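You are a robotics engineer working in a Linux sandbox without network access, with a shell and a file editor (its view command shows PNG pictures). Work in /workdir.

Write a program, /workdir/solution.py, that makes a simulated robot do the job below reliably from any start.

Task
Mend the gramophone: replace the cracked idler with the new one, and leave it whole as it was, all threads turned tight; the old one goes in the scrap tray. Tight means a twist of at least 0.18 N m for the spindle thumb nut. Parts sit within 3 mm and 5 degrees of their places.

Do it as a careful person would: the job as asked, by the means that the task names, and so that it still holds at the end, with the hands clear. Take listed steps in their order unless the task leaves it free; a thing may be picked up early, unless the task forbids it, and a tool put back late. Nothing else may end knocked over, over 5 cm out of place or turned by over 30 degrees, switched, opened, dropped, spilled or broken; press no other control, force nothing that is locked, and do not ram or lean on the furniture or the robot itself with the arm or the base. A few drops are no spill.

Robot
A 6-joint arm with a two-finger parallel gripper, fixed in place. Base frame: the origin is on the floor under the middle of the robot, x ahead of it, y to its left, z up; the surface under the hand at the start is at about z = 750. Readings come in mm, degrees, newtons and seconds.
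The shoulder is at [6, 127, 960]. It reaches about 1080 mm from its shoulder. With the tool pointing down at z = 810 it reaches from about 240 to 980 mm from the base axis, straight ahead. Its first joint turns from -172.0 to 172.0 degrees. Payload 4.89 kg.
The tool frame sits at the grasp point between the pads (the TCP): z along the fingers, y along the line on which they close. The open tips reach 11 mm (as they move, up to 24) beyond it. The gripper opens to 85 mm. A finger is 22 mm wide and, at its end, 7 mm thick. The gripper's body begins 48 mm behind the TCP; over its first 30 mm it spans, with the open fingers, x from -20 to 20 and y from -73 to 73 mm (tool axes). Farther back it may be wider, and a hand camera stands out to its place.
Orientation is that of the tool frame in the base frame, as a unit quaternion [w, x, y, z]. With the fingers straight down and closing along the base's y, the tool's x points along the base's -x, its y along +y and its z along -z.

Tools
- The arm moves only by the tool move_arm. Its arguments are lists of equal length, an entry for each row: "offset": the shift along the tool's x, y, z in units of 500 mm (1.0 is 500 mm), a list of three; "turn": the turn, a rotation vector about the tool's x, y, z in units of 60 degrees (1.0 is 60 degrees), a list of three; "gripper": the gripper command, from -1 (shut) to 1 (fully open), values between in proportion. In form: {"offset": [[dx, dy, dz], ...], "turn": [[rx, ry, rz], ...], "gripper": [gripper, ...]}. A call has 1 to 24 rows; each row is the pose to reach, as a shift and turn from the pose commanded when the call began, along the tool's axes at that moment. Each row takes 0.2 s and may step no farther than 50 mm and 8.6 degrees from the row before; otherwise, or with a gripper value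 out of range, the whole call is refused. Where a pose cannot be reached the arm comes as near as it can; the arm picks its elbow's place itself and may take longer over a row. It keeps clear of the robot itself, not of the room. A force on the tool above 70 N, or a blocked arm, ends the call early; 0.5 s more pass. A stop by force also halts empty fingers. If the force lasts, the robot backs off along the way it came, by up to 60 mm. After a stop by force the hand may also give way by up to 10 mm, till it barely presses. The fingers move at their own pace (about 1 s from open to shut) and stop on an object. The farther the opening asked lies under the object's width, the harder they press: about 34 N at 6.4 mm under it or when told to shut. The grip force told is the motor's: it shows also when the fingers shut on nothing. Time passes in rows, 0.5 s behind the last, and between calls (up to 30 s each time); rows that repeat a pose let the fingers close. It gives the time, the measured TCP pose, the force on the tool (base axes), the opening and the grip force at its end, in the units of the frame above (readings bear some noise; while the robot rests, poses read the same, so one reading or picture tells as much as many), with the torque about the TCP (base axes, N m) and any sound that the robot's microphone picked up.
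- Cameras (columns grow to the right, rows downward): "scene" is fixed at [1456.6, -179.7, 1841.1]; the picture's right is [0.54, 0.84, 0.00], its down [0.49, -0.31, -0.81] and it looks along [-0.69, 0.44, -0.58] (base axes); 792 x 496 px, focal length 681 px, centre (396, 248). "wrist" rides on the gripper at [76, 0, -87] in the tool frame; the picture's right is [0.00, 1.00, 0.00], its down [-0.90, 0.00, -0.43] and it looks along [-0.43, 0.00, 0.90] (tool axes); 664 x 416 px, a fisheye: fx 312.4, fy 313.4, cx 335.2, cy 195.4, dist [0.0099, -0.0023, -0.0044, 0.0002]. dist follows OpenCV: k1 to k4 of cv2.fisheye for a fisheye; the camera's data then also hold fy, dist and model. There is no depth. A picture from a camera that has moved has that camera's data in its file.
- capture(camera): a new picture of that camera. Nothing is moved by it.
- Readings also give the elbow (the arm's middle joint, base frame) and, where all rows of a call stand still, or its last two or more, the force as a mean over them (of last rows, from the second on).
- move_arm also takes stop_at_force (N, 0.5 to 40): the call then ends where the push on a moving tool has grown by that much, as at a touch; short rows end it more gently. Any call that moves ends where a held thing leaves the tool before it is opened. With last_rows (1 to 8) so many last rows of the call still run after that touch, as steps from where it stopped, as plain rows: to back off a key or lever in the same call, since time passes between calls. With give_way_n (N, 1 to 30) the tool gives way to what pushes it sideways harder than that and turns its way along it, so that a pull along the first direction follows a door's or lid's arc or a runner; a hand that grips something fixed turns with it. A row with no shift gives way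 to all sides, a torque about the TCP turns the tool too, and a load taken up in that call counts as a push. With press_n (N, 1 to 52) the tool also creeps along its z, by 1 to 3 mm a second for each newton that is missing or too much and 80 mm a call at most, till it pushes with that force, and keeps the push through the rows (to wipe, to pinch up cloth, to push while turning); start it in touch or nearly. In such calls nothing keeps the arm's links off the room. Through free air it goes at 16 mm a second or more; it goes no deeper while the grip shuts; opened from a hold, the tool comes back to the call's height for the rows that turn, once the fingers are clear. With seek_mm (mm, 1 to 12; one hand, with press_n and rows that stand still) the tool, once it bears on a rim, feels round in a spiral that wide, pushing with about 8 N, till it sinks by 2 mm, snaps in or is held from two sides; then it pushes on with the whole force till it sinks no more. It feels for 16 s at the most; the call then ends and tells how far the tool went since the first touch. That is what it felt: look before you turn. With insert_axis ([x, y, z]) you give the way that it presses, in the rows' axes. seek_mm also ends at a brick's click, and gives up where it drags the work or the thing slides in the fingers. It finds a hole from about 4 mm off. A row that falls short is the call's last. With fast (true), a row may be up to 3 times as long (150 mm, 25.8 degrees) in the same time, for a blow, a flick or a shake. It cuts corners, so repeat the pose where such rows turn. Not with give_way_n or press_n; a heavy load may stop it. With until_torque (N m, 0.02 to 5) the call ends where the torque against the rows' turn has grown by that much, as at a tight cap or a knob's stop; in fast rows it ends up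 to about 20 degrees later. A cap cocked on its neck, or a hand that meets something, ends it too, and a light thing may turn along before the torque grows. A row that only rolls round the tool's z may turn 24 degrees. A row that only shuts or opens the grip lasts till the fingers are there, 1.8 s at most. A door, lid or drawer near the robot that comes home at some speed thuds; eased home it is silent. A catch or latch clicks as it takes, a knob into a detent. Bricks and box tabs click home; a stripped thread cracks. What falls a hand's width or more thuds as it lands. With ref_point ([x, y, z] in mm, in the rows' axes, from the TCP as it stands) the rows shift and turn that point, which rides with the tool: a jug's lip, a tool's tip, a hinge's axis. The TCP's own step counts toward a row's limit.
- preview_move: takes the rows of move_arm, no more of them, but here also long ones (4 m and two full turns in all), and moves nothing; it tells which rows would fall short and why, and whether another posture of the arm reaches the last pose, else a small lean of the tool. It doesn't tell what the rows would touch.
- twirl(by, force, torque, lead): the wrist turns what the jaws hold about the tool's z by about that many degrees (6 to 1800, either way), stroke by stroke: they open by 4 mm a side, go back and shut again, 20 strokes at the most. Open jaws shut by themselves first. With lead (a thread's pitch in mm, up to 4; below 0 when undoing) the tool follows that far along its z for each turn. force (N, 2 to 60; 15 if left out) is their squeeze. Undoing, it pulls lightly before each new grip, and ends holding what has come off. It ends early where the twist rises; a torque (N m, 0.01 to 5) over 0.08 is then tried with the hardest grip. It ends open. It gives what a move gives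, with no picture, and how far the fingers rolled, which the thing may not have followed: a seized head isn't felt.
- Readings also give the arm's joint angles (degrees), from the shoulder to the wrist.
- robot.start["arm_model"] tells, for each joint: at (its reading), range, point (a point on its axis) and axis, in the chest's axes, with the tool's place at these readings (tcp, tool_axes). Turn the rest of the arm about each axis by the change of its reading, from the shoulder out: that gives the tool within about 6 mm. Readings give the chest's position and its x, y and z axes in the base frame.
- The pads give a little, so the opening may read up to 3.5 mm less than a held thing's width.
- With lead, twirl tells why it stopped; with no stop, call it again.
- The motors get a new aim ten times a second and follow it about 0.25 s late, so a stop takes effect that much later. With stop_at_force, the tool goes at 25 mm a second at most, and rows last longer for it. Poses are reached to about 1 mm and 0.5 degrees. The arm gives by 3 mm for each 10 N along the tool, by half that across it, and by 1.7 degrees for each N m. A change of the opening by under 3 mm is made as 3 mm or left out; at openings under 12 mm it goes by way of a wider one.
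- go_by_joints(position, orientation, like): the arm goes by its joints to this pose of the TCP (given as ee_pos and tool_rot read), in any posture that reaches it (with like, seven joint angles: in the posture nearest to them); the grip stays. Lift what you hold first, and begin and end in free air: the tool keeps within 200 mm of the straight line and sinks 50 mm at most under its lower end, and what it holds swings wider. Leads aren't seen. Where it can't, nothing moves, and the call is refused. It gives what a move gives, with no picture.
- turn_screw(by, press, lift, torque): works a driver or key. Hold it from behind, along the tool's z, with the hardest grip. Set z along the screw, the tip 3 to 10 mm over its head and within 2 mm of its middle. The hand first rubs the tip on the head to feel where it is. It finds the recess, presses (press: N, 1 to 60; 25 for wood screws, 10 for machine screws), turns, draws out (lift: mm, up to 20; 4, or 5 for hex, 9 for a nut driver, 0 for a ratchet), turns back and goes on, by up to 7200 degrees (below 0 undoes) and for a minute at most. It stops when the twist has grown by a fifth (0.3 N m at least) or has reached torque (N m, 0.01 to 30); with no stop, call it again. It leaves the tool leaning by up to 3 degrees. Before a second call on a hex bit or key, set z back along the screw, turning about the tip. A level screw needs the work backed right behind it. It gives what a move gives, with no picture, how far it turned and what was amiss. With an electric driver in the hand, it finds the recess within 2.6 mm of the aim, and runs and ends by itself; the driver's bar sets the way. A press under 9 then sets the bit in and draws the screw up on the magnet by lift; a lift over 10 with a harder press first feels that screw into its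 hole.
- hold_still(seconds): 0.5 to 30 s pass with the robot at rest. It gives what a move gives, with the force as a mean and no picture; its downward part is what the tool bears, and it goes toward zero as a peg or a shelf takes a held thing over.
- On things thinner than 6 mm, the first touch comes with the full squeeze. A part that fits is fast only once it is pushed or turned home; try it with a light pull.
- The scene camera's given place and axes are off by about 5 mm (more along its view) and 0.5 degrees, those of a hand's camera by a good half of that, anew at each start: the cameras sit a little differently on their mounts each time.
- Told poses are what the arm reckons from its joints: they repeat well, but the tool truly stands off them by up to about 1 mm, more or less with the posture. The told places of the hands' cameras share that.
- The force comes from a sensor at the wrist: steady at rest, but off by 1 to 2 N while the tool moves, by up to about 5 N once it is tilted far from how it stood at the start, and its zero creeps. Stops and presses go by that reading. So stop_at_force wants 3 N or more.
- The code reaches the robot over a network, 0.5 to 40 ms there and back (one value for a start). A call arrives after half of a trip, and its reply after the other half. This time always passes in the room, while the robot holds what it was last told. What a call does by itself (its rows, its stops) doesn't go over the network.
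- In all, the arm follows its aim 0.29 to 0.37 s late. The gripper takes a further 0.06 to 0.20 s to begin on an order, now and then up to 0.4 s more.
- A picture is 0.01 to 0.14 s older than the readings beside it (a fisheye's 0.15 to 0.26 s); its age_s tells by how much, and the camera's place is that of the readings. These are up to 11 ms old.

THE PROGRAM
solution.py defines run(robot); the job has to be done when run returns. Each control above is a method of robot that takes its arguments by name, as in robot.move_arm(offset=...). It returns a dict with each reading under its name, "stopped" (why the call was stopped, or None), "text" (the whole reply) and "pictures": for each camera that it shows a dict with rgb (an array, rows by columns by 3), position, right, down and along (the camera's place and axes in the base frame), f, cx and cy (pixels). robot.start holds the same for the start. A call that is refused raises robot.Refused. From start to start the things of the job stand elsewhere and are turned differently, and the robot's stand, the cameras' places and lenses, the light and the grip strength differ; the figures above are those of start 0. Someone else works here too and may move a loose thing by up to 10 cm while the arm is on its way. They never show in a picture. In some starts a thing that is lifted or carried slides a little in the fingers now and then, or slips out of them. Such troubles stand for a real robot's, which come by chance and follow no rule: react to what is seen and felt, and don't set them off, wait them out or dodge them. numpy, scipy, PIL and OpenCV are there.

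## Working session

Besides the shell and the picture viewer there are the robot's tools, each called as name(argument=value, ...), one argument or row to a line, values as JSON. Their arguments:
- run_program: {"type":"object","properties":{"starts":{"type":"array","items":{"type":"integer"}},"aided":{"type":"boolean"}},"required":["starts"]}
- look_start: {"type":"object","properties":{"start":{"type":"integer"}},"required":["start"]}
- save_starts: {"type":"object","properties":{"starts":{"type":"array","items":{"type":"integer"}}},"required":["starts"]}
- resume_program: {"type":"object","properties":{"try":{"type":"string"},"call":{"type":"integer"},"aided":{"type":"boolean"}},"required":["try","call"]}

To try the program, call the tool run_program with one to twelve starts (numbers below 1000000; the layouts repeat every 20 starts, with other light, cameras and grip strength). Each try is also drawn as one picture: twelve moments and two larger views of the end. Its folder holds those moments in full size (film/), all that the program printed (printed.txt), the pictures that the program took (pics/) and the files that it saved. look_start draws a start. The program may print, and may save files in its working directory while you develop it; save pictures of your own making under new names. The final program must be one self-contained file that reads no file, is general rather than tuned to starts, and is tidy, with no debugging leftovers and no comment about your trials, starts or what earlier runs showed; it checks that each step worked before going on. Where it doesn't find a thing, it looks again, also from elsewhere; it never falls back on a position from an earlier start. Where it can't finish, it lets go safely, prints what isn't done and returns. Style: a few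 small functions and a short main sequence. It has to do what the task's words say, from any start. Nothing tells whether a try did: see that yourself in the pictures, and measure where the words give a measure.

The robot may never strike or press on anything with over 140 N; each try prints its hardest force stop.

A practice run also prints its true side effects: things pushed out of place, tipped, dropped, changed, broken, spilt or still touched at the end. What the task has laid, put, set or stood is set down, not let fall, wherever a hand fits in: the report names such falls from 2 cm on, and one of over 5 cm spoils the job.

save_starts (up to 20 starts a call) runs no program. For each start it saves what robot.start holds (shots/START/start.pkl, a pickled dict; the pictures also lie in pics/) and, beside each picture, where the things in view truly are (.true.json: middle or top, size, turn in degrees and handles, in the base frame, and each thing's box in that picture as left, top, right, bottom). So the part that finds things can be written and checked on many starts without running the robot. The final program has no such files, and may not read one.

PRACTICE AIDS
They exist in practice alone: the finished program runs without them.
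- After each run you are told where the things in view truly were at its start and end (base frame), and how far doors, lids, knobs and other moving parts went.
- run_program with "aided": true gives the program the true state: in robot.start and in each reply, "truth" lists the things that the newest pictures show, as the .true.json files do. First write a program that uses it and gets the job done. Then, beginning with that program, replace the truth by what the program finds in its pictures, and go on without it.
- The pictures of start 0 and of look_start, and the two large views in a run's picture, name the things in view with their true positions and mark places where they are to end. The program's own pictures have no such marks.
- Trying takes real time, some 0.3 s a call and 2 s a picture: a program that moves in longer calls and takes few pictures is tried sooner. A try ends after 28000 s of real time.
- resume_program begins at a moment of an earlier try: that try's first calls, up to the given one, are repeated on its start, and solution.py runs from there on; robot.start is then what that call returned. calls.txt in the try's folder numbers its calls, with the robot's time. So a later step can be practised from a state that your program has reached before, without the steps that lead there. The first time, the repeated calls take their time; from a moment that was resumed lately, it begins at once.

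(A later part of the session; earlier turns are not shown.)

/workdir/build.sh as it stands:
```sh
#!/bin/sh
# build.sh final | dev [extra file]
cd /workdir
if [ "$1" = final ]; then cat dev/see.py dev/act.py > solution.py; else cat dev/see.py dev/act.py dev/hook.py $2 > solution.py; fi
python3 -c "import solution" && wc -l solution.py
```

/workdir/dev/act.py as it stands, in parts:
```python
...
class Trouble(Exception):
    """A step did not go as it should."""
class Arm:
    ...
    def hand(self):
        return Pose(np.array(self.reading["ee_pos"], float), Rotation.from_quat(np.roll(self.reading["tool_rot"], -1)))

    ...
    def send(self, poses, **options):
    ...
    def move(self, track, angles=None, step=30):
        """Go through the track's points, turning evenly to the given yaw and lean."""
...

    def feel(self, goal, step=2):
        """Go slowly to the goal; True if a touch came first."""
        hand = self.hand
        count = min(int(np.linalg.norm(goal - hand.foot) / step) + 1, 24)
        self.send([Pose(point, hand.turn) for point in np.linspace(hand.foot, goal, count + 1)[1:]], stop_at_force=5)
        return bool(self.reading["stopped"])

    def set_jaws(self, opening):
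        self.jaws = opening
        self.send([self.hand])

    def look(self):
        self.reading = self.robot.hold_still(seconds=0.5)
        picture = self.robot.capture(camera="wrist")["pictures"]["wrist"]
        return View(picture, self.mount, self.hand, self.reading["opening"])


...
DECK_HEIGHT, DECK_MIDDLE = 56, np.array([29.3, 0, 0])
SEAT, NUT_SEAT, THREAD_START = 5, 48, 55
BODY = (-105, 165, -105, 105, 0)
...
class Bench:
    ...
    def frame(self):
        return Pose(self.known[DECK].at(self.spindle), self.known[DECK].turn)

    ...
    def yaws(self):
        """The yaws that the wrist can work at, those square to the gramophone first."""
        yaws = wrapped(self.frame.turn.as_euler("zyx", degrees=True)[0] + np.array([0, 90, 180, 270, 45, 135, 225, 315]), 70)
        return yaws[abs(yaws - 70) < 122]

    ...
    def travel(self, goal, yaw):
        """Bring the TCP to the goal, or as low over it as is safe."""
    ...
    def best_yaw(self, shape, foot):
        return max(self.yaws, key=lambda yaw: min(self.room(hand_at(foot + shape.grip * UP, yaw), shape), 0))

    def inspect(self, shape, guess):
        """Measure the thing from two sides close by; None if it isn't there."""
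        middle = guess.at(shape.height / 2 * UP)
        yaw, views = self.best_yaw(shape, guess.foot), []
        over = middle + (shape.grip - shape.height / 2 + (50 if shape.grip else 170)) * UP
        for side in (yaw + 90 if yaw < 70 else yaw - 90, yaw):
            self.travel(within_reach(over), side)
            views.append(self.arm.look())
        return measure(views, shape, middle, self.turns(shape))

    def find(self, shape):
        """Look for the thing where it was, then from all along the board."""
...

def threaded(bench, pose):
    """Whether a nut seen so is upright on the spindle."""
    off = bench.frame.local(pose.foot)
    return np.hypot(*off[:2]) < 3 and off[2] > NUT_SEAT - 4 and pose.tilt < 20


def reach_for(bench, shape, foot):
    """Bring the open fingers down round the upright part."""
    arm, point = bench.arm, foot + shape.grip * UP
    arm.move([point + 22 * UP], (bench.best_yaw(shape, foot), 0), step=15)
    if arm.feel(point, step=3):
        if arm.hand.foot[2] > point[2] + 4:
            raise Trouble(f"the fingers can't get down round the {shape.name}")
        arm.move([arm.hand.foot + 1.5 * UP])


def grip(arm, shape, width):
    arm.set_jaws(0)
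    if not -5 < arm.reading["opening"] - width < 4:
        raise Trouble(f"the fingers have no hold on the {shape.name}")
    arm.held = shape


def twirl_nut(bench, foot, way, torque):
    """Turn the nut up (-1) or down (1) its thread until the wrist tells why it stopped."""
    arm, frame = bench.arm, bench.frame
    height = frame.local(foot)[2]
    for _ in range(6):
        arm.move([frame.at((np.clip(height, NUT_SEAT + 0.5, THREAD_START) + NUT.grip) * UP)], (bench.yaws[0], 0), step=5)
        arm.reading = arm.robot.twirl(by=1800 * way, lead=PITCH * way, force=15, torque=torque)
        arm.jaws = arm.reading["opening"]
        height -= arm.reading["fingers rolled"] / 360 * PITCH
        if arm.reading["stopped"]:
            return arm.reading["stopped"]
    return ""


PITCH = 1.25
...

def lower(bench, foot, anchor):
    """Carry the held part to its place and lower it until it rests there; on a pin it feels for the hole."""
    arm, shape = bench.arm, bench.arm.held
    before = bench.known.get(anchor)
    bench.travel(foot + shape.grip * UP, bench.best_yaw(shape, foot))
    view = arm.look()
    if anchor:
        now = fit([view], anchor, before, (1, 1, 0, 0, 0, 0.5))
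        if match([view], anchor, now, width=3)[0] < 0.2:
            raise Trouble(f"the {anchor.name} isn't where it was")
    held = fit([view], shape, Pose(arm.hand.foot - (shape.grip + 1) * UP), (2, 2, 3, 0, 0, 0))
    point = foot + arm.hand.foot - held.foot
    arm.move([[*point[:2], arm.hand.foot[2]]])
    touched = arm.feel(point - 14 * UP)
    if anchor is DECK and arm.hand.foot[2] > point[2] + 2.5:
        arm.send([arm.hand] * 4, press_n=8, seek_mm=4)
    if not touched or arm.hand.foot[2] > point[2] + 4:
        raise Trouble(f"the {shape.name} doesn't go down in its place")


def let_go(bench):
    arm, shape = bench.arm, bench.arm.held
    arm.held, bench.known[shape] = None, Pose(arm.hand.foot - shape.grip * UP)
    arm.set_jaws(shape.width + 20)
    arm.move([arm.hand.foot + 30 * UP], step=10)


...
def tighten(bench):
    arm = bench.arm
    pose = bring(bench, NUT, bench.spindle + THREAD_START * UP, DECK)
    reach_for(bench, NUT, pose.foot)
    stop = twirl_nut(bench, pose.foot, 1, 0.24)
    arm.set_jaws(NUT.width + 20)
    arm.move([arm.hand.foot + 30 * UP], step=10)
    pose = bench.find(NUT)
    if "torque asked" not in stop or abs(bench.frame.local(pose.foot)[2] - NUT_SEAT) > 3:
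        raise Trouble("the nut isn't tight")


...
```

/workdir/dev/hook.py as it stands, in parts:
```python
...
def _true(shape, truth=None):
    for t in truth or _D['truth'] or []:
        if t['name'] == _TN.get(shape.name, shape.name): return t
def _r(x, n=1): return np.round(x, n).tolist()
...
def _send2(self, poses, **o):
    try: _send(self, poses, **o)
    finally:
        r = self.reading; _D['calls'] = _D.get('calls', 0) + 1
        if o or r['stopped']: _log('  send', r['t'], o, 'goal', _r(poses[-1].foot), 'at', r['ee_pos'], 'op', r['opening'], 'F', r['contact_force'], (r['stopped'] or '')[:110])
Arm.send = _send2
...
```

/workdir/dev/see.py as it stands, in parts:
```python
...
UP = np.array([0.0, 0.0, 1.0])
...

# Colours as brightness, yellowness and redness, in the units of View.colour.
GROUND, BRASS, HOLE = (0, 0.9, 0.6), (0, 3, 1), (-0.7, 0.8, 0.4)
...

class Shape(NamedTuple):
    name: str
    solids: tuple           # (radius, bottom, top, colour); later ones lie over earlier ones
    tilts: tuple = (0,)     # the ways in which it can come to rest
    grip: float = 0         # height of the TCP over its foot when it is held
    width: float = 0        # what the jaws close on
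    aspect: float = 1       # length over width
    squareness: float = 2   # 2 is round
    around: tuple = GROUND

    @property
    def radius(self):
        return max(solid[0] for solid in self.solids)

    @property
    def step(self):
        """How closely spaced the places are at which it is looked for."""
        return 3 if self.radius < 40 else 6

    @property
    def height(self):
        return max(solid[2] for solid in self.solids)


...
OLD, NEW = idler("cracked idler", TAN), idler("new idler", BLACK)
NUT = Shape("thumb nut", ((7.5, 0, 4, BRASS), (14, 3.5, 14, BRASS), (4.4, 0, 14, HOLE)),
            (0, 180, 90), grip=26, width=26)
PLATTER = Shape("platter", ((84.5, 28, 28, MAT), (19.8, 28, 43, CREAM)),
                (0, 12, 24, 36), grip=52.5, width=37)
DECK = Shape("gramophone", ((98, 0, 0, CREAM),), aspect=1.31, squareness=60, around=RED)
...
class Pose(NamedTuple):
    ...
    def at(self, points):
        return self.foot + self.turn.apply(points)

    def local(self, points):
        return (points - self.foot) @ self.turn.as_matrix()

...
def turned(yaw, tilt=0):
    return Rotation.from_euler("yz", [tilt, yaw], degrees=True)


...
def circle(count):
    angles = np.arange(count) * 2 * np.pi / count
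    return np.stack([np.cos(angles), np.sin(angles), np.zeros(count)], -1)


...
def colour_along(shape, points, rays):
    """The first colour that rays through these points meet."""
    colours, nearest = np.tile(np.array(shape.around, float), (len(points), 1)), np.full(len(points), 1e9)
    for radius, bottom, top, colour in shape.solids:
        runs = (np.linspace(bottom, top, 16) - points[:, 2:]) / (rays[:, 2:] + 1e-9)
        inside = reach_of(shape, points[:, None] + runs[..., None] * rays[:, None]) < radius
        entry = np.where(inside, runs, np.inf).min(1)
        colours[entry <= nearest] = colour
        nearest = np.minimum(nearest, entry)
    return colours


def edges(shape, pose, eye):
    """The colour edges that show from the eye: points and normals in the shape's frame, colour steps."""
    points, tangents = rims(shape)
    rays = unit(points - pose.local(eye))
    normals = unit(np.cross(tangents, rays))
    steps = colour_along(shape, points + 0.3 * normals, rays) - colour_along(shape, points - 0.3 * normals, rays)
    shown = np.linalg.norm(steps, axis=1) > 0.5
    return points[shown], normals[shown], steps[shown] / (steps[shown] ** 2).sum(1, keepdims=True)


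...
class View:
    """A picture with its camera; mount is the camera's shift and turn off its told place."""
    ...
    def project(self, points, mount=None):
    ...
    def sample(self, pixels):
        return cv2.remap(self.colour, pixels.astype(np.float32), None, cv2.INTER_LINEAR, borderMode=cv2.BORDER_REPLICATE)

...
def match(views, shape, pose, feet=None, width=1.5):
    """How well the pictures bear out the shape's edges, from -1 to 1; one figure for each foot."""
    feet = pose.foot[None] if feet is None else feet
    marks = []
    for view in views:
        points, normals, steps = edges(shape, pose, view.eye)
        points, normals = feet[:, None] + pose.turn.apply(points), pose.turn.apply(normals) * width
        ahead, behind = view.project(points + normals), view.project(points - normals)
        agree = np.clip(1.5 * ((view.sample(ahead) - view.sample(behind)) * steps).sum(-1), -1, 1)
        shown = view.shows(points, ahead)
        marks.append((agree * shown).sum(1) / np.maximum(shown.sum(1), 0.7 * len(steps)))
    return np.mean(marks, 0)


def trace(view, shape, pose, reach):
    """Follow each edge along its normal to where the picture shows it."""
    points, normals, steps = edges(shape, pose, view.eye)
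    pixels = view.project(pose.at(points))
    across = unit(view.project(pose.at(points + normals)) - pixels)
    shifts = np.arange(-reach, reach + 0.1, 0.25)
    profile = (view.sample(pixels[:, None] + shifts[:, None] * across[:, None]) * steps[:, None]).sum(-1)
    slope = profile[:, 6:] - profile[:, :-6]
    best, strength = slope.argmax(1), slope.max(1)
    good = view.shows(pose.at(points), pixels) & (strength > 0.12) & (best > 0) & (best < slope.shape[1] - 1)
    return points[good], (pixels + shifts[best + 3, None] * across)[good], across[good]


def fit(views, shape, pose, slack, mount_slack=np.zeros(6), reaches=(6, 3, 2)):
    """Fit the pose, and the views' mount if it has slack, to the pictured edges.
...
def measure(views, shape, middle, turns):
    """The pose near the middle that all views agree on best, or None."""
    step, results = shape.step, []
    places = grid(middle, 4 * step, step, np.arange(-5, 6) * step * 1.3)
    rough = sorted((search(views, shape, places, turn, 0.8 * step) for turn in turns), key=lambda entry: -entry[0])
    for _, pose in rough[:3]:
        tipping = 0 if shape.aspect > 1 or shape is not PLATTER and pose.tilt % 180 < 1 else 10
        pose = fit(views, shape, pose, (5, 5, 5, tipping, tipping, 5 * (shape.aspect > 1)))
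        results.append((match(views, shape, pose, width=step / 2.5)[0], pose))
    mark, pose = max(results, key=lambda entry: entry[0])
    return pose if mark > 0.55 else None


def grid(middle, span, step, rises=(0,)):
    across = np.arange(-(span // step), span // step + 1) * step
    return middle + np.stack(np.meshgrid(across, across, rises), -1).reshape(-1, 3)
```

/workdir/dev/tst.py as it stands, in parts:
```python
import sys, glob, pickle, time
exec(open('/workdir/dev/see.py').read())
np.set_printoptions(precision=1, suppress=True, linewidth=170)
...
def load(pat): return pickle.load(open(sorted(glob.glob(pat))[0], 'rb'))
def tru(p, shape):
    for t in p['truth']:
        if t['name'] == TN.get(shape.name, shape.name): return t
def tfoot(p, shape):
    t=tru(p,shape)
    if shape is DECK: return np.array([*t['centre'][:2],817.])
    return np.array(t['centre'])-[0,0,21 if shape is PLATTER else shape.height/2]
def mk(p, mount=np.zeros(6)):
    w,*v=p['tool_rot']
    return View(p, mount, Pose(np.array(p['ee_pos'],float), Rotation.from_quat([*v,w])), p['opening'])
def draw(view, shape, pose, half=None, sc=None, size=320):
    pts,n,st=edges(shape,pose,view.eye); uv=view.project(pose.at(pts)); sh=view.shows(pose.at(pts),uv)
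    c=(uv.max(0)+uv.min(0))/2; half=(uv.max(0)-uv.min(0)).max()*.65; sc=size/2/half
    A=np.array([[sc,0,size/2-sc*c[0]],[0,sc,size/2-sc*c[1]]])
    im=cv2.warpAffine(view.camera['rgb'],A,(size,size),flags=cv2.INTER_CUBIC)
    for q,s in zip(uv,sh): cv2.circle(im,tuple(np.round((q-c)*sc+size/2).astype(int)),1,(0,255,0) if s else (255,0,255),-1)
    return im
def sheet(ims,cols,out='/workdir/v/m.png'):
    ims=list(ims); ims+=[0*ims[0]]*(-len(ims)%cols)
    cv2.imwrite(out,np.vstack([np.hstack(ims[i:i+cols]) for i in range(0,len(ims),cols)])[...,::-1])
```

```bash
cd /workdir && python3 - <<'E'
s=open('dev/act.py').read()
a=s.index('def twirl_nut('); b=s.index('def lower(')
s=s[:a]+'''def twirl_nut(bench, foot, way, torques):
    """Turn the nut up (-1) or down (1) its thread until the wrist tells why it stopped."""
    arm, height = bench.arm, bench.frame.local(foot)[2]
    for torque in torques:
        point = bench.frame.at((np.clip(height, NUT_SEAT + 0.5, THREAD_START) + NUT.grip) * UP)
        arm.move([point], (bench.yaws[0], 0), step=5)
        arm.reading = arm.robot.twirl(by=1800 * way, lead=PITCH * way, force=15, torque=torque)
        arm.jaws = arm.reading["opening"]
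        height -= arm.reading["fingers rolled"] / 360 * PITCH
        if arm.reading["stopped"]:
            break
    return arm.reading["stopped"] or ""


def ease_off(bench):
    """Free a nut at the top of its thread: a little back, then half a turn in one go, then a light pull."""
    arm = bench.arm
    point = arm.hand.foot
    arm.move([point], (10, 0))
    arm.set_jaws(0)
    arm.move([point], (-20, 0))
    arm.move([point + PITCH / 2 * UP], (170, 0))
    return not arm.feel(point + 9 * UP, step=1, force=8)


def pick(bench, shape, pose):
    arm, (x, y, height) = bench.arm, bench.frame.local(pose.foot)
    reach_for(bench, shape, pose.foot)
    if shape is NUT and np.hypot(x, y) < 3:
        at_top = height > THREAD_START - 1.5
        if not (ease_off(bench) if at_top else "come off" in twirl_nut(bench, pose.foot, -1, [0.6] + [0.15] * 4)):
            raise Trouble("the nut is still on its thread")
    grip(arm, shape, shape.width)


'''+s[b:]
a=s.index('def threaded('); b=s.index('def reach_for(')
s=s[:a]+s[b:]
s=s.replace("SEAT, NUT_SEAT, THREAD_START = 5, 48, 55","SEAT, NUT_SEAT, THREAD_START, PITCH = 5, 48, 55, 1.25")
s=s.replace("def feel(self, goal, step=2):","def feel(self, goal, step=2, force=5):").replace("stop_at_force=5)","stop_at_force=force)")
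s=s.replace("twirl_nut(bench, pose.foot, 1, 0.24)","twirl_nut(bench, pose.foot, 1, [0.24] * 5)")
open('dev/act.py','w').write(s)
E
./build.sh dev
```

```text
681 solution.py
```

run_program(
  starts=[7],
  aided=true,
)

```text
start 7: the program crashed; ended at 273 s after 60 calls; force stops 0; side effects: none; picture: runs/016_start7/film.png
truly, at the start (base frame, mm): gramophone middle [385.0, 537.0, 819.0], turned 5.0 degrees; new idler middle [565.0, 625.0, 771.0], turned 5.0 degrees; gramophone platter middle [355.0, 535.0, 843.0], turned 5.0 degrees; spindle thumb nut middle [355.0, 535.0, 872.0], turned 5.0 degrees; scrap top [627.0, 500.0, 765.0], turned 5.0 degrees
truly, at the end (base frame, mm): gramophone middle [385.0, 537.0, 819.0], turned 5.0 degrees; new idler middle [565.0, 625.0, 771.0], turned 5.0 degrees; gramophone platter middle [355.0, 535.0, 843.0], turned 5.0 degrees; spindle thumb nut middle [195.0, 439.0, 768.0], turned 5.0 degrees; scrap top [627.0, 500.0, 765.0], turned 5.0 degrees; repair board middle [442.0, 563.0, 755.0], turned 5.0 degrees; nutcracker middle [-150.0, 685.0, 784.0], turned 0.0 degrees; scrap tray middle [627.0, 500.0, 770.0], turned 5.0 degrees
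Traceback (most recent call last):
  File "solution.py", line 616, in run
    bring(bench, NUT, (-165, -80), within=25)
    ~~~~~^^^^^^^^^^^^^^^^^^^^^^^^^^^^^^^^^^^^
  File "solution.py", line 673, in g
    try: out = f(*a, **k)
               ~^^^^^^^^^
  File "solution.py", line 582, in bring
    raise RuntimeError("tilted")
RuntimeError: tilted
```

```bash
cd /workdir && cut -c1-230 runs/016_start7/log.txt; cat > t10.py <<'E'
exec(open('dev/tst.py').read())
fs=sorted(glob.glob('runs/016_start7/0*.pkl'))[-2:]; ps=[load(f) for f in fs]; vs=[mk(p,p['mount']) for p in ps]; f=tfoot(ps[0],NUT); ims=[]
for tilt in (0,180):
    g=Pose(f+14*UP*(tilt>0),turned(0,tilt))
    for zs in (0,5):
        p=fit(vs,NUT,g,(5,5,zs,0,0,0)); print(tilt,p.foot-g.foot,[match(vs,NUT,p,width=w).round(2).tolist() for w in (.5,.8,1.2)])
    ims+=[draw(v,NUT,p) for v in vs]
fs=sorted(glob.glob('runs/009_start1/*.pkl')); M=pickle.load(open('dev/mounts2.pkl','rb')); print(fs)
for f in fs[:4]:
    p=load(f); v=mk(p,M[1]); print(p['ee_pos'],tru(p,NUT)); ims.append(draw(v,NUT,fit([v],NUT,Pose(tfoot(p,NUT)+14*UP,turned(0,180)),(5,5,0,0,0,0))))
sheet(ims,4)
E
python3 t10.py
```

```text
survey []
  mount [-2.07, -1.76, -1.39, -0.5, 0.28, 0.2] spindle [354.7, 535.1, 817.0] [-29.7, 0.1, 0.0] err [-0.3, 0.1, 0.5] true tilt 0 [5.4, 95.4, 185.4, 50.4, 140.4, -39.6]
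bring ['thumb nut', (-165, -80)]
  measure 9 thumb nut [354.7, 535.6, 865.3] tilt 0.0 m 0.92 err [-0.3, 0.6, 0.3] true tilt 0
  send 47.8 {'stop_at_force': 5} goal [354.7, 535.6, 891.3] at [354.8, 535.3, 891.0] op 46.5 F [0.0, 0.1, 0.1] 
twirl_nut [[354.7, 535.6, 865.3], -1, [0.6, 0.15, 0.15, 0.15, 0.15]]
  twirl 239.7 [354.5, 534.8, 904.3] -550.0 [-0.02, 0.03, 0.0] it has come off its thread and is still held
lower [[197.9, 440.0, 761.0], None]
  fit1 10 thumb nut moved [2.5, 0.6, -1.6] [0.0, 0.0, 0.0] m 0.8 err [2.4, 1.1, -2.3] true tilt 1
  send 255.7 {'stop_at_force': 5} goal [195.4, 439.4, 775.6] at [195.3, 439.3, 787.7] op 25.5 F [0.3, 0.1, 1.0] stopped in row 18: the force on the tool changed by as much as was asked; the commanded pose now lies on the r
  measure 13 thumb nut [195.1, 439.9, 778.8] tilt 180.0 m 0.67 err [0.1, 0.9, 3.8] true tilt 0
0 [0.4 1.1 0. ] [[0.34], [0.53], [0.65]]
0 [0.4 0.8 1.1] [[0.37], [0.54], [0.65]]
180 [2.1 0.9 0. ] [[0.28], [0.42], [0.53]]
180 [0.  0.9 3.7] [[0.37], [0.55], [0.68]]
['runs/009_start1/01_nuton_far.pkl', 'runs/009_start1/02_nuton_near.pkl', 'runs/009_start1/03_nuton_grip.pkl', 'runs/009_start1/04_nuton_held.pkl', 'runs/009_start1/05_nuton_down.pkl', 'runs/009_start1/06_nuton_left.pkl']
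[419.2, 587.9, 939.9] {'name': 'spindle thumb nut', 'centre': [419.0, 588.0, 768.0], 'size': [26.0, 26.0, 14.0], 'yaw': -10.0, 'tilt': 180, 'foot_top_z': [761.0, 775.0]}
[418.8, 587.6, 819.3] {'name': 'spindle thumb nut', 'centre': [419.0, 588.0, 768.0], 'size': [26.0, 26.0, 14.0], 'yaw': -10.0, 'tilt': 180, 'foot_top_z': [761.0, 775.0]}
[418.8, 587.7, 786.7] {'name': 'spindle thumb nut', 'centre': [419.0, 587.0, 768.0], 'size': [26.0, 26.0, 14.0], 'yaw': -6.0, 'tilt': 180, 'foot_top_z': [761.0, 775.0]}
[80.5, 602.7, 910.7] {'name': 'spindle thumb nut', 'centre': [81.0, 603.0, 892.0], 'size': [26.0, 26.0, 14.0], 'yaw': -96.0, 'tilt': 180, 'foot_top_z': [885.0, 899.0]}
```

View /workdir/v/m.png

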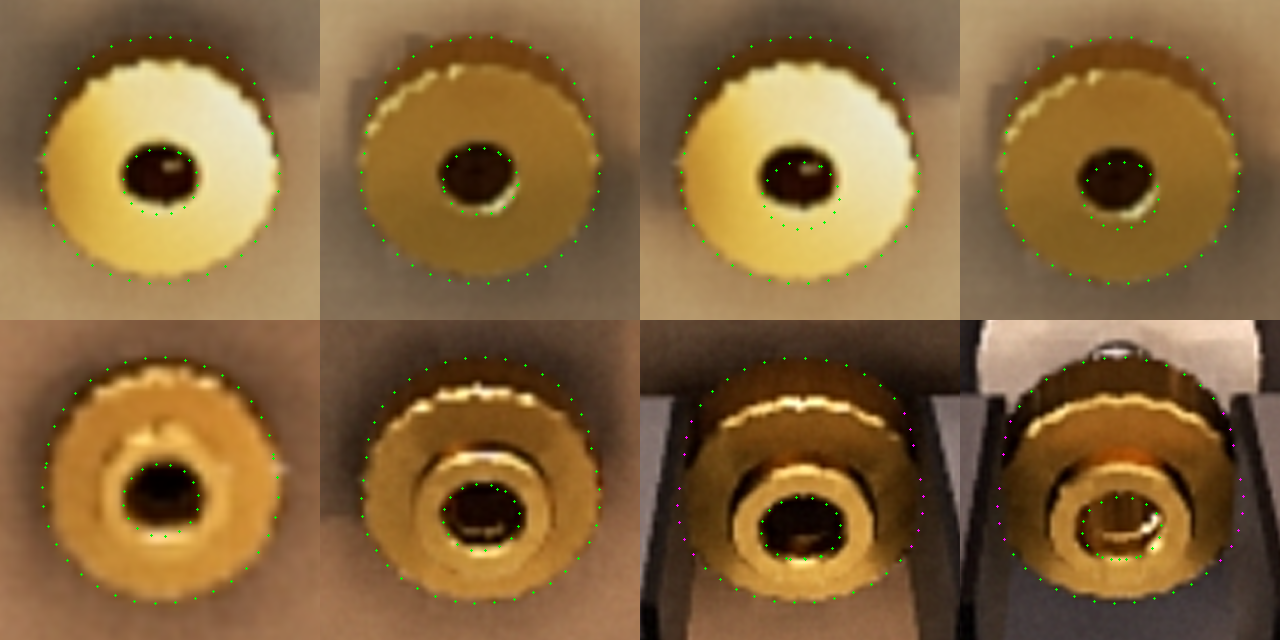

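```bash
cd /workdir && python3 - <<'E'
s=open('dev/see.py').read()
a=s.index('# Colours as'); b=s.index('class Shape')
s=s[:a]+'''# Colours as brightness, yellowness and redness, in the units of View.colour; brass pales where it glints.
GROUND, BRASS, HOLE, SILVER, BLACK, TAN, MAT, CREAM, RED, BLUE = range(10)
COLOURS = np.array([(0, 0.9, 0.6), (0, 3, 1), (-0.7, 0.8, 0.4), (0, 0.2, 0.2), (-2.4, 0.4, 0.2),
                    (0, 1.6, 1.3), (-1.2, 0.3, 0.3), (0.8, 0.4, 0.2), (-0.8, 0, 3.5), (-0.3, -1.5, -1)])
LOOKS = np.stack([COLOURS, COLOURS], 1)
LOOKS[BRASS, 1] = (1.8, 1.3, 0.3)


'''+s[b:]
s=s.replace("around: tuple = GROUND","around: int = GROUND")
s=s.replace("np.tile(np.array(shape.around, float), (len(points), 1)), np.full","np.full(len(points), shape.around), np.full")
s=s.replace('''    steps = colour_along(shape, points + 0.3 * normals, rays) - colour_along(shape, points - 0.3 * normals, rays)
    shown = np.linalg.norm(steps, axis=1) > 0.5
    return points[shown], normals[shown], steps[shown] / (steps[shown] ** 2).sum(1, keepdims=True)
''','''    ahead, behind = (colour_along(shape, points + side * normals, rays) for side in (0.3, -0.3))
    shown = ahead != behind
    steps = LOOKS[ahead[shown]] - LOOKS[behind[shown]]
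    return points[shown], normals[shown], steps / (steps ** 2).sum(-1, keepdims=True)
''')
s=s.replace('''        agree = np.clip(1.5 * ((view.sample(ahead) - view.sample(behind)) * steps).sum(-1), -1, 1)
''','''        change = view.sample(ahead) - view.sample(behind)
        agree = np.clip(1.5 * np.einsum("fec,elc->lfe", change, steps).max(0), -1, 1)
''')
s=s.replace('''    profile = (view.sample(pixels[:, None] + shifts[:, None] * across[:, None]) * steps[:, None]).sum(-1)
    slope = profile[:, 6:] - profile[:, :-6]
''','''    profile = view.sample(pixels[:, None] + shifts[:, None] * across[:, None])
    slope = np.einsum("esc,elc->les", profile[:, 6:] - profile[:, :-6], steps).max(0)
''')
s=s.replace("(0, 180, 90), grip=26","(0, 90), grip=26")
s=s.replace('''    mark, pose = max(results, key=lambda entry: entry[0])
    return pose if mark > 0.55 else None
''','''    mark, pose = max(results, key=lambda entry: entry[0])
    if shape is NUT and pose.tilt < 1 and collar_shows(views, pose) > 0.3:
        pose = fit(views, NUT, Pose(pose.at(NUT.height * UP), turned(0, 180)), (3, 3, 5, 0, 0, 0))
    return pose if mark > 0.55 else None


def collar_shows(views, pose):
    """How uneven the nut's upper face is: its top is smooth, its underside bears a collar."""
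    spokes = pose.foot + circle(24)[:, None] * np.linspace(7, 10.5, 8)[:, None] + NUT.height * UP
    return min(np.median(np.ptp(view.sample(view.project(spokes))[..., 0], axis=1)) for view in views)
''')
open('dev/see.py','w').write(s)
E
cat > t11.py <<'E'
exec(open('dev/tst.py').read())
M=pickle.load(open('dev/mounts2.pkl','rb'))
def show(tag,vs,f):
    p=fit(vs,NUT,Pose(f),(5,5,5*(len(vs)>1),0,0,0)); print(tag,p.foot-f,[match([v],NUT,p,width=1.2).round(2)[0].item() for v in vs],[round(collar_shows([v],p).item(),2) for v in vs])
fs=sorted(glob.glob('runs/016_start7/0*.pkl'))
for ff in (fs[-2:],fs[7:9]):
    ps=[load(f) for f in ff]; show('s7',[mk(p,p['mount']) for p in ps],tfoot(ps[0],NUT))
for s in (1,3,4,5,6):
    ps=[load(f'runs/008_start{s}/*_{k}.pkl') for k in ('nutoff_left','nuton_far','nuton_near')]
    for p in ps: show(s,[mk(p,M[s])],tfoot(p,NUT))
for f in sorted(glob.glob('runs/009_start1/*.pkl'))[:2]:
    p=load(f); show('inv',[mk(p,M[1])],tfoot(p,NUT))
print('held')
for tag,shape in (('nutoff',NUT),('nuton',NUT),('old',OLD),('new',NEW),('platon',PLATTER)):
  for s in (1,3,4,5,6):
    for f in sorted(glob.glob(f'runs/008_start{s}/*_{tag}_held.pkl'))[-1:]:
      p=load(f); v=mk(p,M[s]); g=Pose(v.hand.foot-(shape.grip+1)*UP); t=tfoot(p,shape); q=fit([v],shape,g,(2,2,3,0,0,0))
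      print(tag,s,'true',v.hand.turn.inv().apply(t-g.foot),'est',v.hand.turn.inv().apply(q.foot-g.foot),end=' ')
      if tag in('nuton','new','platon'):
        d=Pose(tfoot(p,DECK),turned(tru(p,DECK)['yaw'])); vs=[mk(load(f'runs/008_start{s}/*_cal{k}.pkl'),M[s]) for k in range(4)]; d=fit(vs,DECK,d,(3,3,0,0,0,2)); e=fit([v],DECK,d,(1,1,0,0,0,.5))
        print('deck',e.at([-29.5,0,0])-d.at([-29.5,0,0]),match([v],DECK,e,width=3).round(2),end='')
      print()
E
python3 t11.py
```

```text
s7 [ 0.6  0.8 -0.3] [0.88, 0.93] [0.05, 0.03]
s7 [-0.1  0.6 -0.3] [0.97, 0.92] [0.08, 0.03]
1 [0.2 1.5 0. ] [0.94] [0.07]
1 [0.1 1.8 0. ] [0.75] [0.03]
1 [-0.1  1.3  0. ] [0.93] [0.08]
3 [-0.3 -0.7  0. ] [0.98] [0.06]
3 [-0.5 -1.8  0. ] [0.85] [0.04]
3 [-0.3 -0.7  0. ] [0.97] [0.06]
4 [-0.1  0.2  0. ] [0.9] [0.08]
4 [-0.2 -1.   0. ] [0.71] [0.03]
4 [0.2 0.3 0. ] [0.89] [0.08]
5 [0.7 1.3 0. ] [0.93] [0.08]
5 [ 0.4 -0.4  0. ] [0.82] [0.03]
5 [0.5 1.5 0. ] [0.91] [0.08]
6 [-0.5 -0.7  0. ] [0.95] [0.06]
6 [-0.7 -1.2  0. ] [0.73] [0.03]
6 [-0.5 -0.6  0. ] [0.95] [0.06]
inv [-0.5 -1.4  0. ] [0.8] [0.28]
inv [-0.   0.2  0. ] [0.8] [0.5]
held
nutoff 1 true [0.1 0.3 1.8] est [-0.7  0.1  1.2] 
nutoff 3 true [-0.5 -0.1  0.4] est [-1.   0.1  1.6] 
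nutoff 4 true [ 0.1 -0.2 -1.2] est [-1.5 -0.5  0.5] 
nutoff 5 true [ 0.3 -0.1 -1.5] est [-2.4 -0.5  1. ] 
nutoff 6 true [-0.1  0.  -1.7] est [-1.3  0.4 -0.2] 
nuton 3 true [ 0.3 -0.  -0.6] est [-1.4 -1.2  1.8] deck [-0.2  0.3  0. ] [0.5]
nuton 4 true [ 1.9 -0.3  0.5] est [-2.   0.3  2.4] deck [-0.   0.1  0. ] [0.5]
nuton 5 true [-0.2  0.3 -0.3] est [-3.4  0.2  1.8] deck [0.2 0.4 0. ] [0.5]
nuton 6 true [ 0.7 -0.2 -1.2] est [-2.3 -1.1  1.2] deck [-0.2 -0.   0. ] [0.5]
old 1 true [ 0.2 -0.   7.2] est [ 2.3 -0.4  2.6] 
old 3 true [-0.  -0.2 -1.1] est [ 2.3 -1.3 -3.8] 
old 4 true [-0.  -0.1 -1. ] est [ 0.2 -0.2 -4.6] 
old 5 true [ 0.8  0.2 -2.3] est [ 2.1  0.1 -4.6] 
old 6 true [ 1.1  0.3 -1.8] est [ 2.7 -1.4 -4.8] 
new 1 true [-0.2 -0.6  1.7] est [ 1.1 -0.  -0.5] deck [0.6 0.4 0. ] [0.5]
new 3 true [ 0.1 -0.6 -0.8] est [ 1.2 -1.4 -1.5] deck [0.5 0.4 0. ] [0.4]
new 4 true [-0.1 -0.6 -0.6] est [-0.6 -0.3 -1.8] deck [0.8 0.9 0. ] [0.4]
new 5 true [ 1.1  0.3 -1.7] est [ 0.7  0.4 -2.4] deck [0.6 0.6 0. ] [0.4]
new 6 true [ 1.1  0.2 -1. ] est [ 1.3 -0.6 -1.9] deck [0.7 0.7 0. ] [0.4]
platon 1 true [ 0.1 -0.4 -3.2] est [ 0.4  0.1 -3.4] deck [-0.1  0.3  0. ] [0.4]
platon 3 true [-0.5 -0.1 -2. ] est [ 0.2 -0.7 -2.7] deck [-0.1  0.1  0. ] [0.4]
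platon 4 true [-0.2  0.1  4.2] est [-0.9  0.2  2.6] deck [0.1 0.7 0. ] [0.4]
platon 5 true [-0.1  0.5 -2.9] est [-0.4  0.4 -3.9] deck [0.1 0.2 0. ] [0.4]
platon 6 true [ 0.1  0.1 -3.4] est [ 0.1 -0.2 -4.6] deck [-0.3  0.5  0. ] [0.4]
```

```bash
cd /workdir && python3 - <<'E'
s=open('dev/see.py').read()
s=s.replace("collar_shows(views, pose) > 0.3","collar_shows(views, pose) > 0.22")
open('dev/see.py','w').write(s)
s=open('dev/act.py').read()
a=s.index('def lower('); b=s.index('def let_go(')
s=s[:a]+'''def lower(bench, foot, anchor):
    """Carry the held part to its place and lower it until it rests there; on a pin it feels for the hole."""
    arm, shape = bench.arm, bench.arm.held
    bench.travel(foot + shape.grip * UP, bench.best_yaw(shape, foot))
    if anchor:
        place = bench.known[anchor].local(foot)
        if not bench.track(arm.look(), anchor):
            raise Trouble(f"the {anchor.name} isn't where it was")
        foot = bench.known[anchor].at(place)
        arm.move([[*foot[:2], arm.hand.foot[2]]])
    point = foot + shape.grip * UP
    touched = arm.feel(point - 14 * UP)
    if anchor is DECK and arm.hand.foot[2] > point[2] + 2.5:
        arm.send([arm.hand] * 4, press_n=8, seek_mm=4)
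    if not touched or arm.hand.foot[2] > point[2] + 11:
        raise Trouble(f"the {shape.name} doesn't go down in its place")


'''+s[b:]
s=s.replace('''    def inspect(self, shape, guess):''','''    def track(self, view, shape):
        """Follow small shifts of the gramophone or the tray; False if it isn't about where it was."""
        pose = fit([view], shape, self.known[shape], (1, 1, 0, 0, 0, 0.5))
        if match([view], shape, pose, width=3)[0] < 0.25:
            return False
        self.known[shape] = pose
        return True

    def inspect(self, shape, guess):''')
s=s.replace('''            views.append(self.arm.look())
        return measure''','''            views.append(self.arm.look())
        if np.hypot(*self.frame.local(middle)[:2]) < 70:
            self.track(views[-1], DECK)
        return measure''')
open('dev/act.py','w').write(s)
s=open('dev/hook.py').read()
s=s.replace('''(r['stopped'] or '')[:110])''','''(r['stopped'] or '')[:45 if 'stop_at' in str(o) else 150], *([self.held.name, 'inhand', _r(self.hand.local(np.array(t['centre'])) - [0, 0, self.held.grip - self.held.height / 2]), t['tilt']] if self.held and (t := _true(self.held, r.get('truth') or [0][:0] or None)) else []))''')
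open('dev/hook.py','w').write(s)
E
./build.sh dev; python3 - <<'E'
import pickle,numpy as np
s=pickle.load(open('/workdir/shots/3/start.pkl','rb')); print(s['arm_model'])
E
```

```text
701 solution.py
{'at': [72.25, -1.01, 0.0, 95.48, 94.54, 89.93, 72.28], 'range': [[-170.0, 170.0], [-95.0, 112.0], [0.0, 0.0], [2.0, 164.0], [-66.0, 273.0], [-170.0, 170.0], [-175.0, 175.0]], 'point': [[60.0, 0.0, 0.0], [-71.4, 42.1, 0.0], [-71.4, 42.1, 0.0], [51.1, -5.0, 424.9], [170.2, 367.2, 394.3], [49.2, 405.9, 394.3], [79.6, 501.3, 294.5]], 'axis': [[0.0, 0.0, 1.0], [-0.9524, 0.3048, 0.0], [0.0, 0.0, 0.0], [-0.9524, 0.3048, 0.0], [0.9524, -0.3048, 0.0], [-0.3048, -0.9524, -0.0011], [-0.0008, 0.0014, -1.0]], 'slides': [False, False, False, False, False, False, False], 'tcp': [79.5, 501.5, 152.4], 'tool_axes': [[-1.0, 0.0004, 0.0008], [0.0004, 1.0, 0.0014], [-0.0008, 0.0014, -1.0]]}
```

run_program(
  starts=[7,8],
  aided=true,
)

```text
start 7: the program ran to its end; ended at 772 s after 253 calls; force stops 0; side effects: none; picture: runs/017_start7/film.png
truly, at the start (base frame, mm): gramophone middle [385.0, 537.0, 819.0], turned 5.0 degrees; new idler middle [565.0, 625.0, 771.0], turned 5.0 degrees; gramophone platter middle [355.0, 535.0, 843.0], turned 5.0 degrees; spindle thumb nut middle [355.0, 535.0, 872.0], turned 5.0 degrees; scrap top [627.0, 500.0, 765.0], turned 5.0 degrees
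truly, at the end (base frame, mm): gramophone middle [384.0, 537.0, 819.0], turned 5.0 degrees; gramophone platter middle [355.0, 534.0, 843.0], turned 5.0 degrees; spindle thumb nut middle [355.0, 535.0, 872.0], turned -14.0 degrees; cracked idler middle [627.0, 500.0, 775.0], turned 5.0 degrees; scrap top [627.0, 500.0, 765.0], turned 5.0 degrees; repair board middle [442.0, 563.0, 755.0], turned 5.0 degrees; scrap tray middle [627.0, 500.0, 770.0], turned 5.0 degrees; gramophone leaflet middle [426.0, 884.0, 883.0], turned -2.0 degrees
truly, parts that move: nutcracker lever turns from -95 (shut) to 0 (open) degrees: -95 at the start, -95 to -95 on the way, -95 at the end

start 8: the program ran to its end; ended at 824 s after 281 calls; force stops 0; side effects: none; picture: runs/017_start8/film.png
truly, at the start (base frame, mm): gramophone middle [271.0, 483.0, 819.0], turned 8.0 degrees; new idler middle [447.0, 579.0, 771.0], turned 8.0 degrees; gramophone platter middle [241.0, 479.0, 843.0], turned 8.0 degrees; spindle thumb nut middle [241.0, 479.0, 872.0], turned 8.0 degrees; scrap top [515.0, 458.0, 765.0], turned 8.0 degrees; repair board middle [327.0, 511.0, 755.0], turned 8.0 degrees
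truly, at the end (base frame, mm): gramophone middle [271.0, 483.0, 819.0], turned 8.0 degrees; gramophone platter middle [241.0, 479.0, 843.0], turned 8.0 degrees; spindle thumb nut middle [241.0, 479.0, 872.0], turned 39.0 degrees; cracked idler middle [514.0, 457.0, 775.0], turned 8.0 degrees; scrap top [515.0, 458.0, 765.0], turned 8.0 degrees; repair board middle [327.0, 512.0, 755.0], turned 8.0 degrees; scrap tray middle [515.0, 458.0, 770.0], turned 8.0 degrees; gramophone leaflet middle [370.0, 855.0, 883.0], turned 0.0 degrees
truly, parts that move: nutcracker lever turns from -95 (shut) to 0 (open) degrees: -95 at the start, -95 to -95 on the way, -95 at the end; cherry stoner plunger slides from 0 (shut) to 34 (open) mm: -0 at the start, -0 to -0 on the way, -0 at the end
```

```bash
cd /workdir; cut -c1-215 runs/017_start8/log.txt
```

```text
survey []
  mount [-3.32, 0.41, -10.92, -0.07, 0.19, 0.08] spindle [240.6, 479.4, 817.0] [-29.5, -0.4, 0.0] err [-0.4, 0.4, 0.5] true tilt 0 [8.2, 98.2, 188.2, 53.2, 143.2, -36.8]
bring ['thumb nut', (-165, -80)]
  fit1 9 gramophone moved [-0.2, -0.1, 0.0] [0.0, 0.0, 0.2] m 0.59 err [-1.5, 0.9, 0.0] true tilt 0
  measure 9 thumb nut [240.8, 479.5, 865.0] tilt 0.0 m 0.93 err [-0.2, 0.5, 0.0] true tilt 0
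  send 45.4 {'stop_at_force': 5} goal [240.8, 479.5, 891.0] at [241.1, 479.3, 891.6] op 46.4 F [0.0, 0.0, 0.5] 
twirl_nut [[240.8, 479.5, 865.0], -1, [0.6, 0.15, 0.15, 0.15, 0.15]]
  twirl 240.8 [241.3, 479.1, 904.4] -560.0 [-0.03, -0.04, -0.02] it has come off its thread and is still held
lower [[88.7, 376.2, 761.0], None]
  send 254.8 {'stop_at_force': 5} goal [88.7, 376.2, 773.0] at [88.5, 376.1, 787.1] op 25.8 F [-0.2, 0.1, 0.3] stopped in row 18: the force on the tool chan thumb nut inhand [-0.6, -0.3, 0.1] 0
  measure 12 thumb nut NONE [88.5, 376.1, 768.0] {'name': 'spindle thumb nut', 'centre': [102.0, 462.0, 768.0], 'size': [26.0, 26.0, 14.0], 'yaw': 55.0, 'tilt': 0, 'foot_top_z': [761.0, 775.0]}
  measure 15 thumb nut [102.0, 462.9, 760.6] tilt 0.0 m 0.86 err [-0.0, 0.9, -0.4] true tilt 0
  send 290.8 {'stop_at_force': 5} goal [102.0, 462.9, 786.6] at [102.2, 463.1, 786.9] op 46.0 F [-0.3, 0.1, 0.0] 
lower [[88.7, 376.2, 761.0], None]
  send 301.4 {'stop_at_force': 5} goal [88.7, 376.2, 773.0] at [88.4, 375.9, 786.4] op 25.8 F [-0.1, 0.5, 0.7] stopped in row 19: the force on the tool chan thumb nut inhand [0.5, 0.2, -0.6] 0
  measure 18 thumb nut [88.4, 376.5, 761.6] tilt 0.0 m 0.84 err [0.4, 0.5, 0.6] true tilt 0
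bring ['platter', (-205, 60)]
  fit1 21 gramophone moved [0.5, -0.2, 0.0] [0.0, 0.0, 0.0] m 0.51 err [-1.0, 0.7, 0.0] true tilt 0
  measure 21 platter [240.9, 479.4, 822.8] tilt 0.6 m 0.98 err [-0.4, 0.4, 1.3] true tilt 0
  send 341.1 {'stop_at_force': 5} goal [240.9, 479.4, 875.3] at [241.2, 479.8, 875.2] op 56.6 F [0.0, 0.0, 0.3] 
lower [[29.3, 508.6, 761.0], None]
  send 354.0 {'stop_at_force': 5} goal [29.3, 508.6, 799.5] at [29.1, 509.1, 814.3] op 36.9 F [0.0, 0.5, -2.1] stopped in row 22: the force on the tool chan platter inhand [0.1, -0.0, 0.3] 0
  measure 24 platter [28.2, 509.4, 761.0] tilt 0.2 m 0.86 err [-0.8, 0.5, 0.5] true tilt 0
  fit1 27 gramophone moved [0.3, 0.3, 0.0] [0.0, 0.0, -0.1] m 0.48 err [-0.7, 1.1, 0.0] true tilt 0
  measure 27 cracked idler [214.1, 431.0, 821.6] tilt 0.0 m 0.83 err [0.1, -0.0, -0.4] true tilt 0
  measure 30 scrap tray [513.9, 456.4, 762.8] tilt 0.0 m 1.0 err [-1.1, -1.6, 1.8] true tilt 0
bring ['cracked idler', [0.0, 0.0, 4.0], 'scrap tray']
  fit1 33 gramophone moved [-0.4, 0.1, 0.0] [0.0, 0.0, 0.1] m 0.49 err [-1.1, 1.1, 0.0] true tilt 0
  measure 33 cracked idler [213.8, 431.0, 821.5] tilt 0.0 m 0.82 err [-0.2, 0.0, -0.5] true tilt 0
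  send 430.0 {'stop_at_force': 5} goal [213.8, 431.0, 855.5] at [214.2, 431.1, 855.3] op 35.3 F [-0.1, 0.1, 0.2] 
lower [[513.9, 456.4, 766.8], 'scrap tray']
  fit1 34 scrap tray moved [0.5, 0.7, 0.0] [0.0, 0.0, -0.0] m 0.77 err [-0.5, -0.9, 1.8] true tilt 0
  send 444.5 {'stop_at_force': 5} goal [514.5, 457.1, 786.8] at [514.1, 456.9, 798.8] op 14.8 F [-0.1, 0.3, 0.2] stopped in row 17: the force on the tool chan cracked idler inhand [0.3, 0.1, -0.2] 1
  measure 37 cracked idler [513.7, 457.3, 764.2] tilt 0.0 m 0.91 err [-0.3, 0.3, -0.8] true tilt 0
bring ['new idler', [-63.0, -44.1, 5.0], 'gramophone']
  measure 40 new idler [446.5, 579.5, 760.5] tilt 0.0 m 0.96 err [-0.5, 0.5, -0.5] true tilt 0
  send 483.4 {'stop_at_force': 5} goal [446.5, 579.5, 794.5] at [446.5, 579.6, 794.6] op 35.0 F [-0.2, 0.1, 0.2] 
lower [[214.0, 431.4, 822.0], 'gramophone']
  fit1 41 gramophone moved [0.1, 0.1, 0.0] [0.0, 0.0, -0.1] m 0.49 err [-0.9, 1.3, 0.0] true tilt 0
  send 497.6 {'stop_at_force': 5} goal [214.0, 431.6, 842.0] at [214.4, 431.3, 872.0] op 14.8 F [0.1, -0.5, 0.8] stopped in row 15: the force on the tool chan new idler inhand [0.4, -0.3, 0.0] 0
  send 501.7 {'press_n': 8, 'seek_mm': 4} goal [214.4, 431.3, 872.0] at [214.5, 431.0, 855.5] op 14.8 F [0.1, 0.4, 0.5] stopped in row 4: it sank and bears again, or is held from two sides; the commanded pose is now
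  fit1 44 gramophone moved [0.2, 0.1, 0.0] [0.0, 0.0, 0.0] m 0.49 err [-0.7, 1.4, 0.0] true tilt 0
  measure 44 new idler [214.2, 431.7, 821.0] tilt 0.0 m 0.87 err [0.2, 0.7, -1.0] true tilt 0
bring ['platter', [-29.5, -0.4, 5.0], 'gramophone']
  measure 47 platter [28.3, 509.5, 760.8] tilt 0.1 m 0.87 err [-0.7, 0.6, 0.3] true tilt 0
  send 544.7 {'stop_at_force': 5} goal [28.3, 509.5, 813.3] at [28.8, 509.7, 813.7] op 56.6 F [-0.2, 0.2, -0.2] 
lower [[241.1, 479.7, 822.0], 'gramophone']
  fit1 48 gramophone moved [-0.7, -0.3, 0.0] [0.0, 0.0, 0.1] m 0.38 err [-1.5, 1.0, 0.0] true tilt 0
  send 557.1 {'stop_at_force': 5} goal [240.4, 479.3, 860.5] at [240.7, 479.6, 919.7] op 36.9 F [-0.1, -0.4, -3.0] stopped in row 9: the force on the tool chang platter inhand [0.8, -0.6, -0.3] 0
  send 562.5 {'press_n': 8, 'seek_mm': 4} goal [240.7, 479.6, 919.7] at [241.0, 479.3, 874.7] op 36.9 F [-0.4, -0.2, -2.8] stopped in row 4: it sank and bears again, or is held from two sides; the commanded pose is 
  fit1 51 gramophone moved [0.3, -0.1, 0.0] [0.0, 0.0, -0.0] m 0.51 err [-1.2, 0.9, 0.0] true tilt 0
  measure 51 platter [240.6, 479.6, 822.5] tilt 0.6 m 0.99 err [-0.6, 0.6, 1.0] true tilt 0
bring ['thumb nut', [-29.5, -0.4, 55.0], 'gramophone']
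  measure 54 thumb nut [88.4, 376.4, 761.6] tilt 0.0 m 0.84 err [0.4, 0.4, 0.6] true tilt 0
  send 602.9 {'stop_at_force': 5} goal [88.4, 376.4, 787.6] at [88.3, 376.3, 787.2] op 46.4 F [0.0, -0.2, -0.3] 
lower [[240.7, 479.2, 872.0], 'gramophone']
  fit1 55 gramophone moved [0.1, -0.1, 0.0] [0.0, 0.0, 0.0] m 0.5 err [-1.1, 0.8, 0.0] true tilt 0
  send 614.6 {'stop_at_force': 5} goal [240.7, 479.1, 884.0] at [240.9, 479.1, 898.7] op 25.8 F [0.0, 0.2, 0.2] stopped in row 10: the force on the tool chan thumb nut inhand [-0.0, -0.1, 0.7] 0
  fit1 58 gramophone moved [-0.2, -0.0, 0.0] [0.0, 0.0, -0.2] m 0.6 err [-1.3, 0.8, 0.0] true tilt 0
  measure 58 thumb nut [240.8, 479.2, 873.3] tilt 0.0 m 0.91 err [-0.2, 0.2, 1.3] true tilt 0
  send 635.4 {'stop_at_force': 5} goal [240.8, 479.2, 899.3] at [241.3, 479.4, 899.2] op 46.0 F [0.0, -0.2, -0.3] 
twirl_nut [[240.8, 479.2, 873.3], 1, [0.24, 0.24, 0.24, 0.24, 0.24]]
  twirl 805.6 [240.7, 479.1, 892.0] 161.0 [-0.02, 0.04, -0.03] the twist at the wrist rose to the torque asked for
  fit1 61 gramophone moved [-0.2, 0.4, 0.0] [0.0, 0.0, 0.0] m 0.6 err [-1.6, 1.2, 0.0] true tilt 0
  measure 61 thumb nut [240.7, 479.9, 865.1] tilt 0.0 m 0.92 err [-0.3, 0.9, 0.1] true tilt 0
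```

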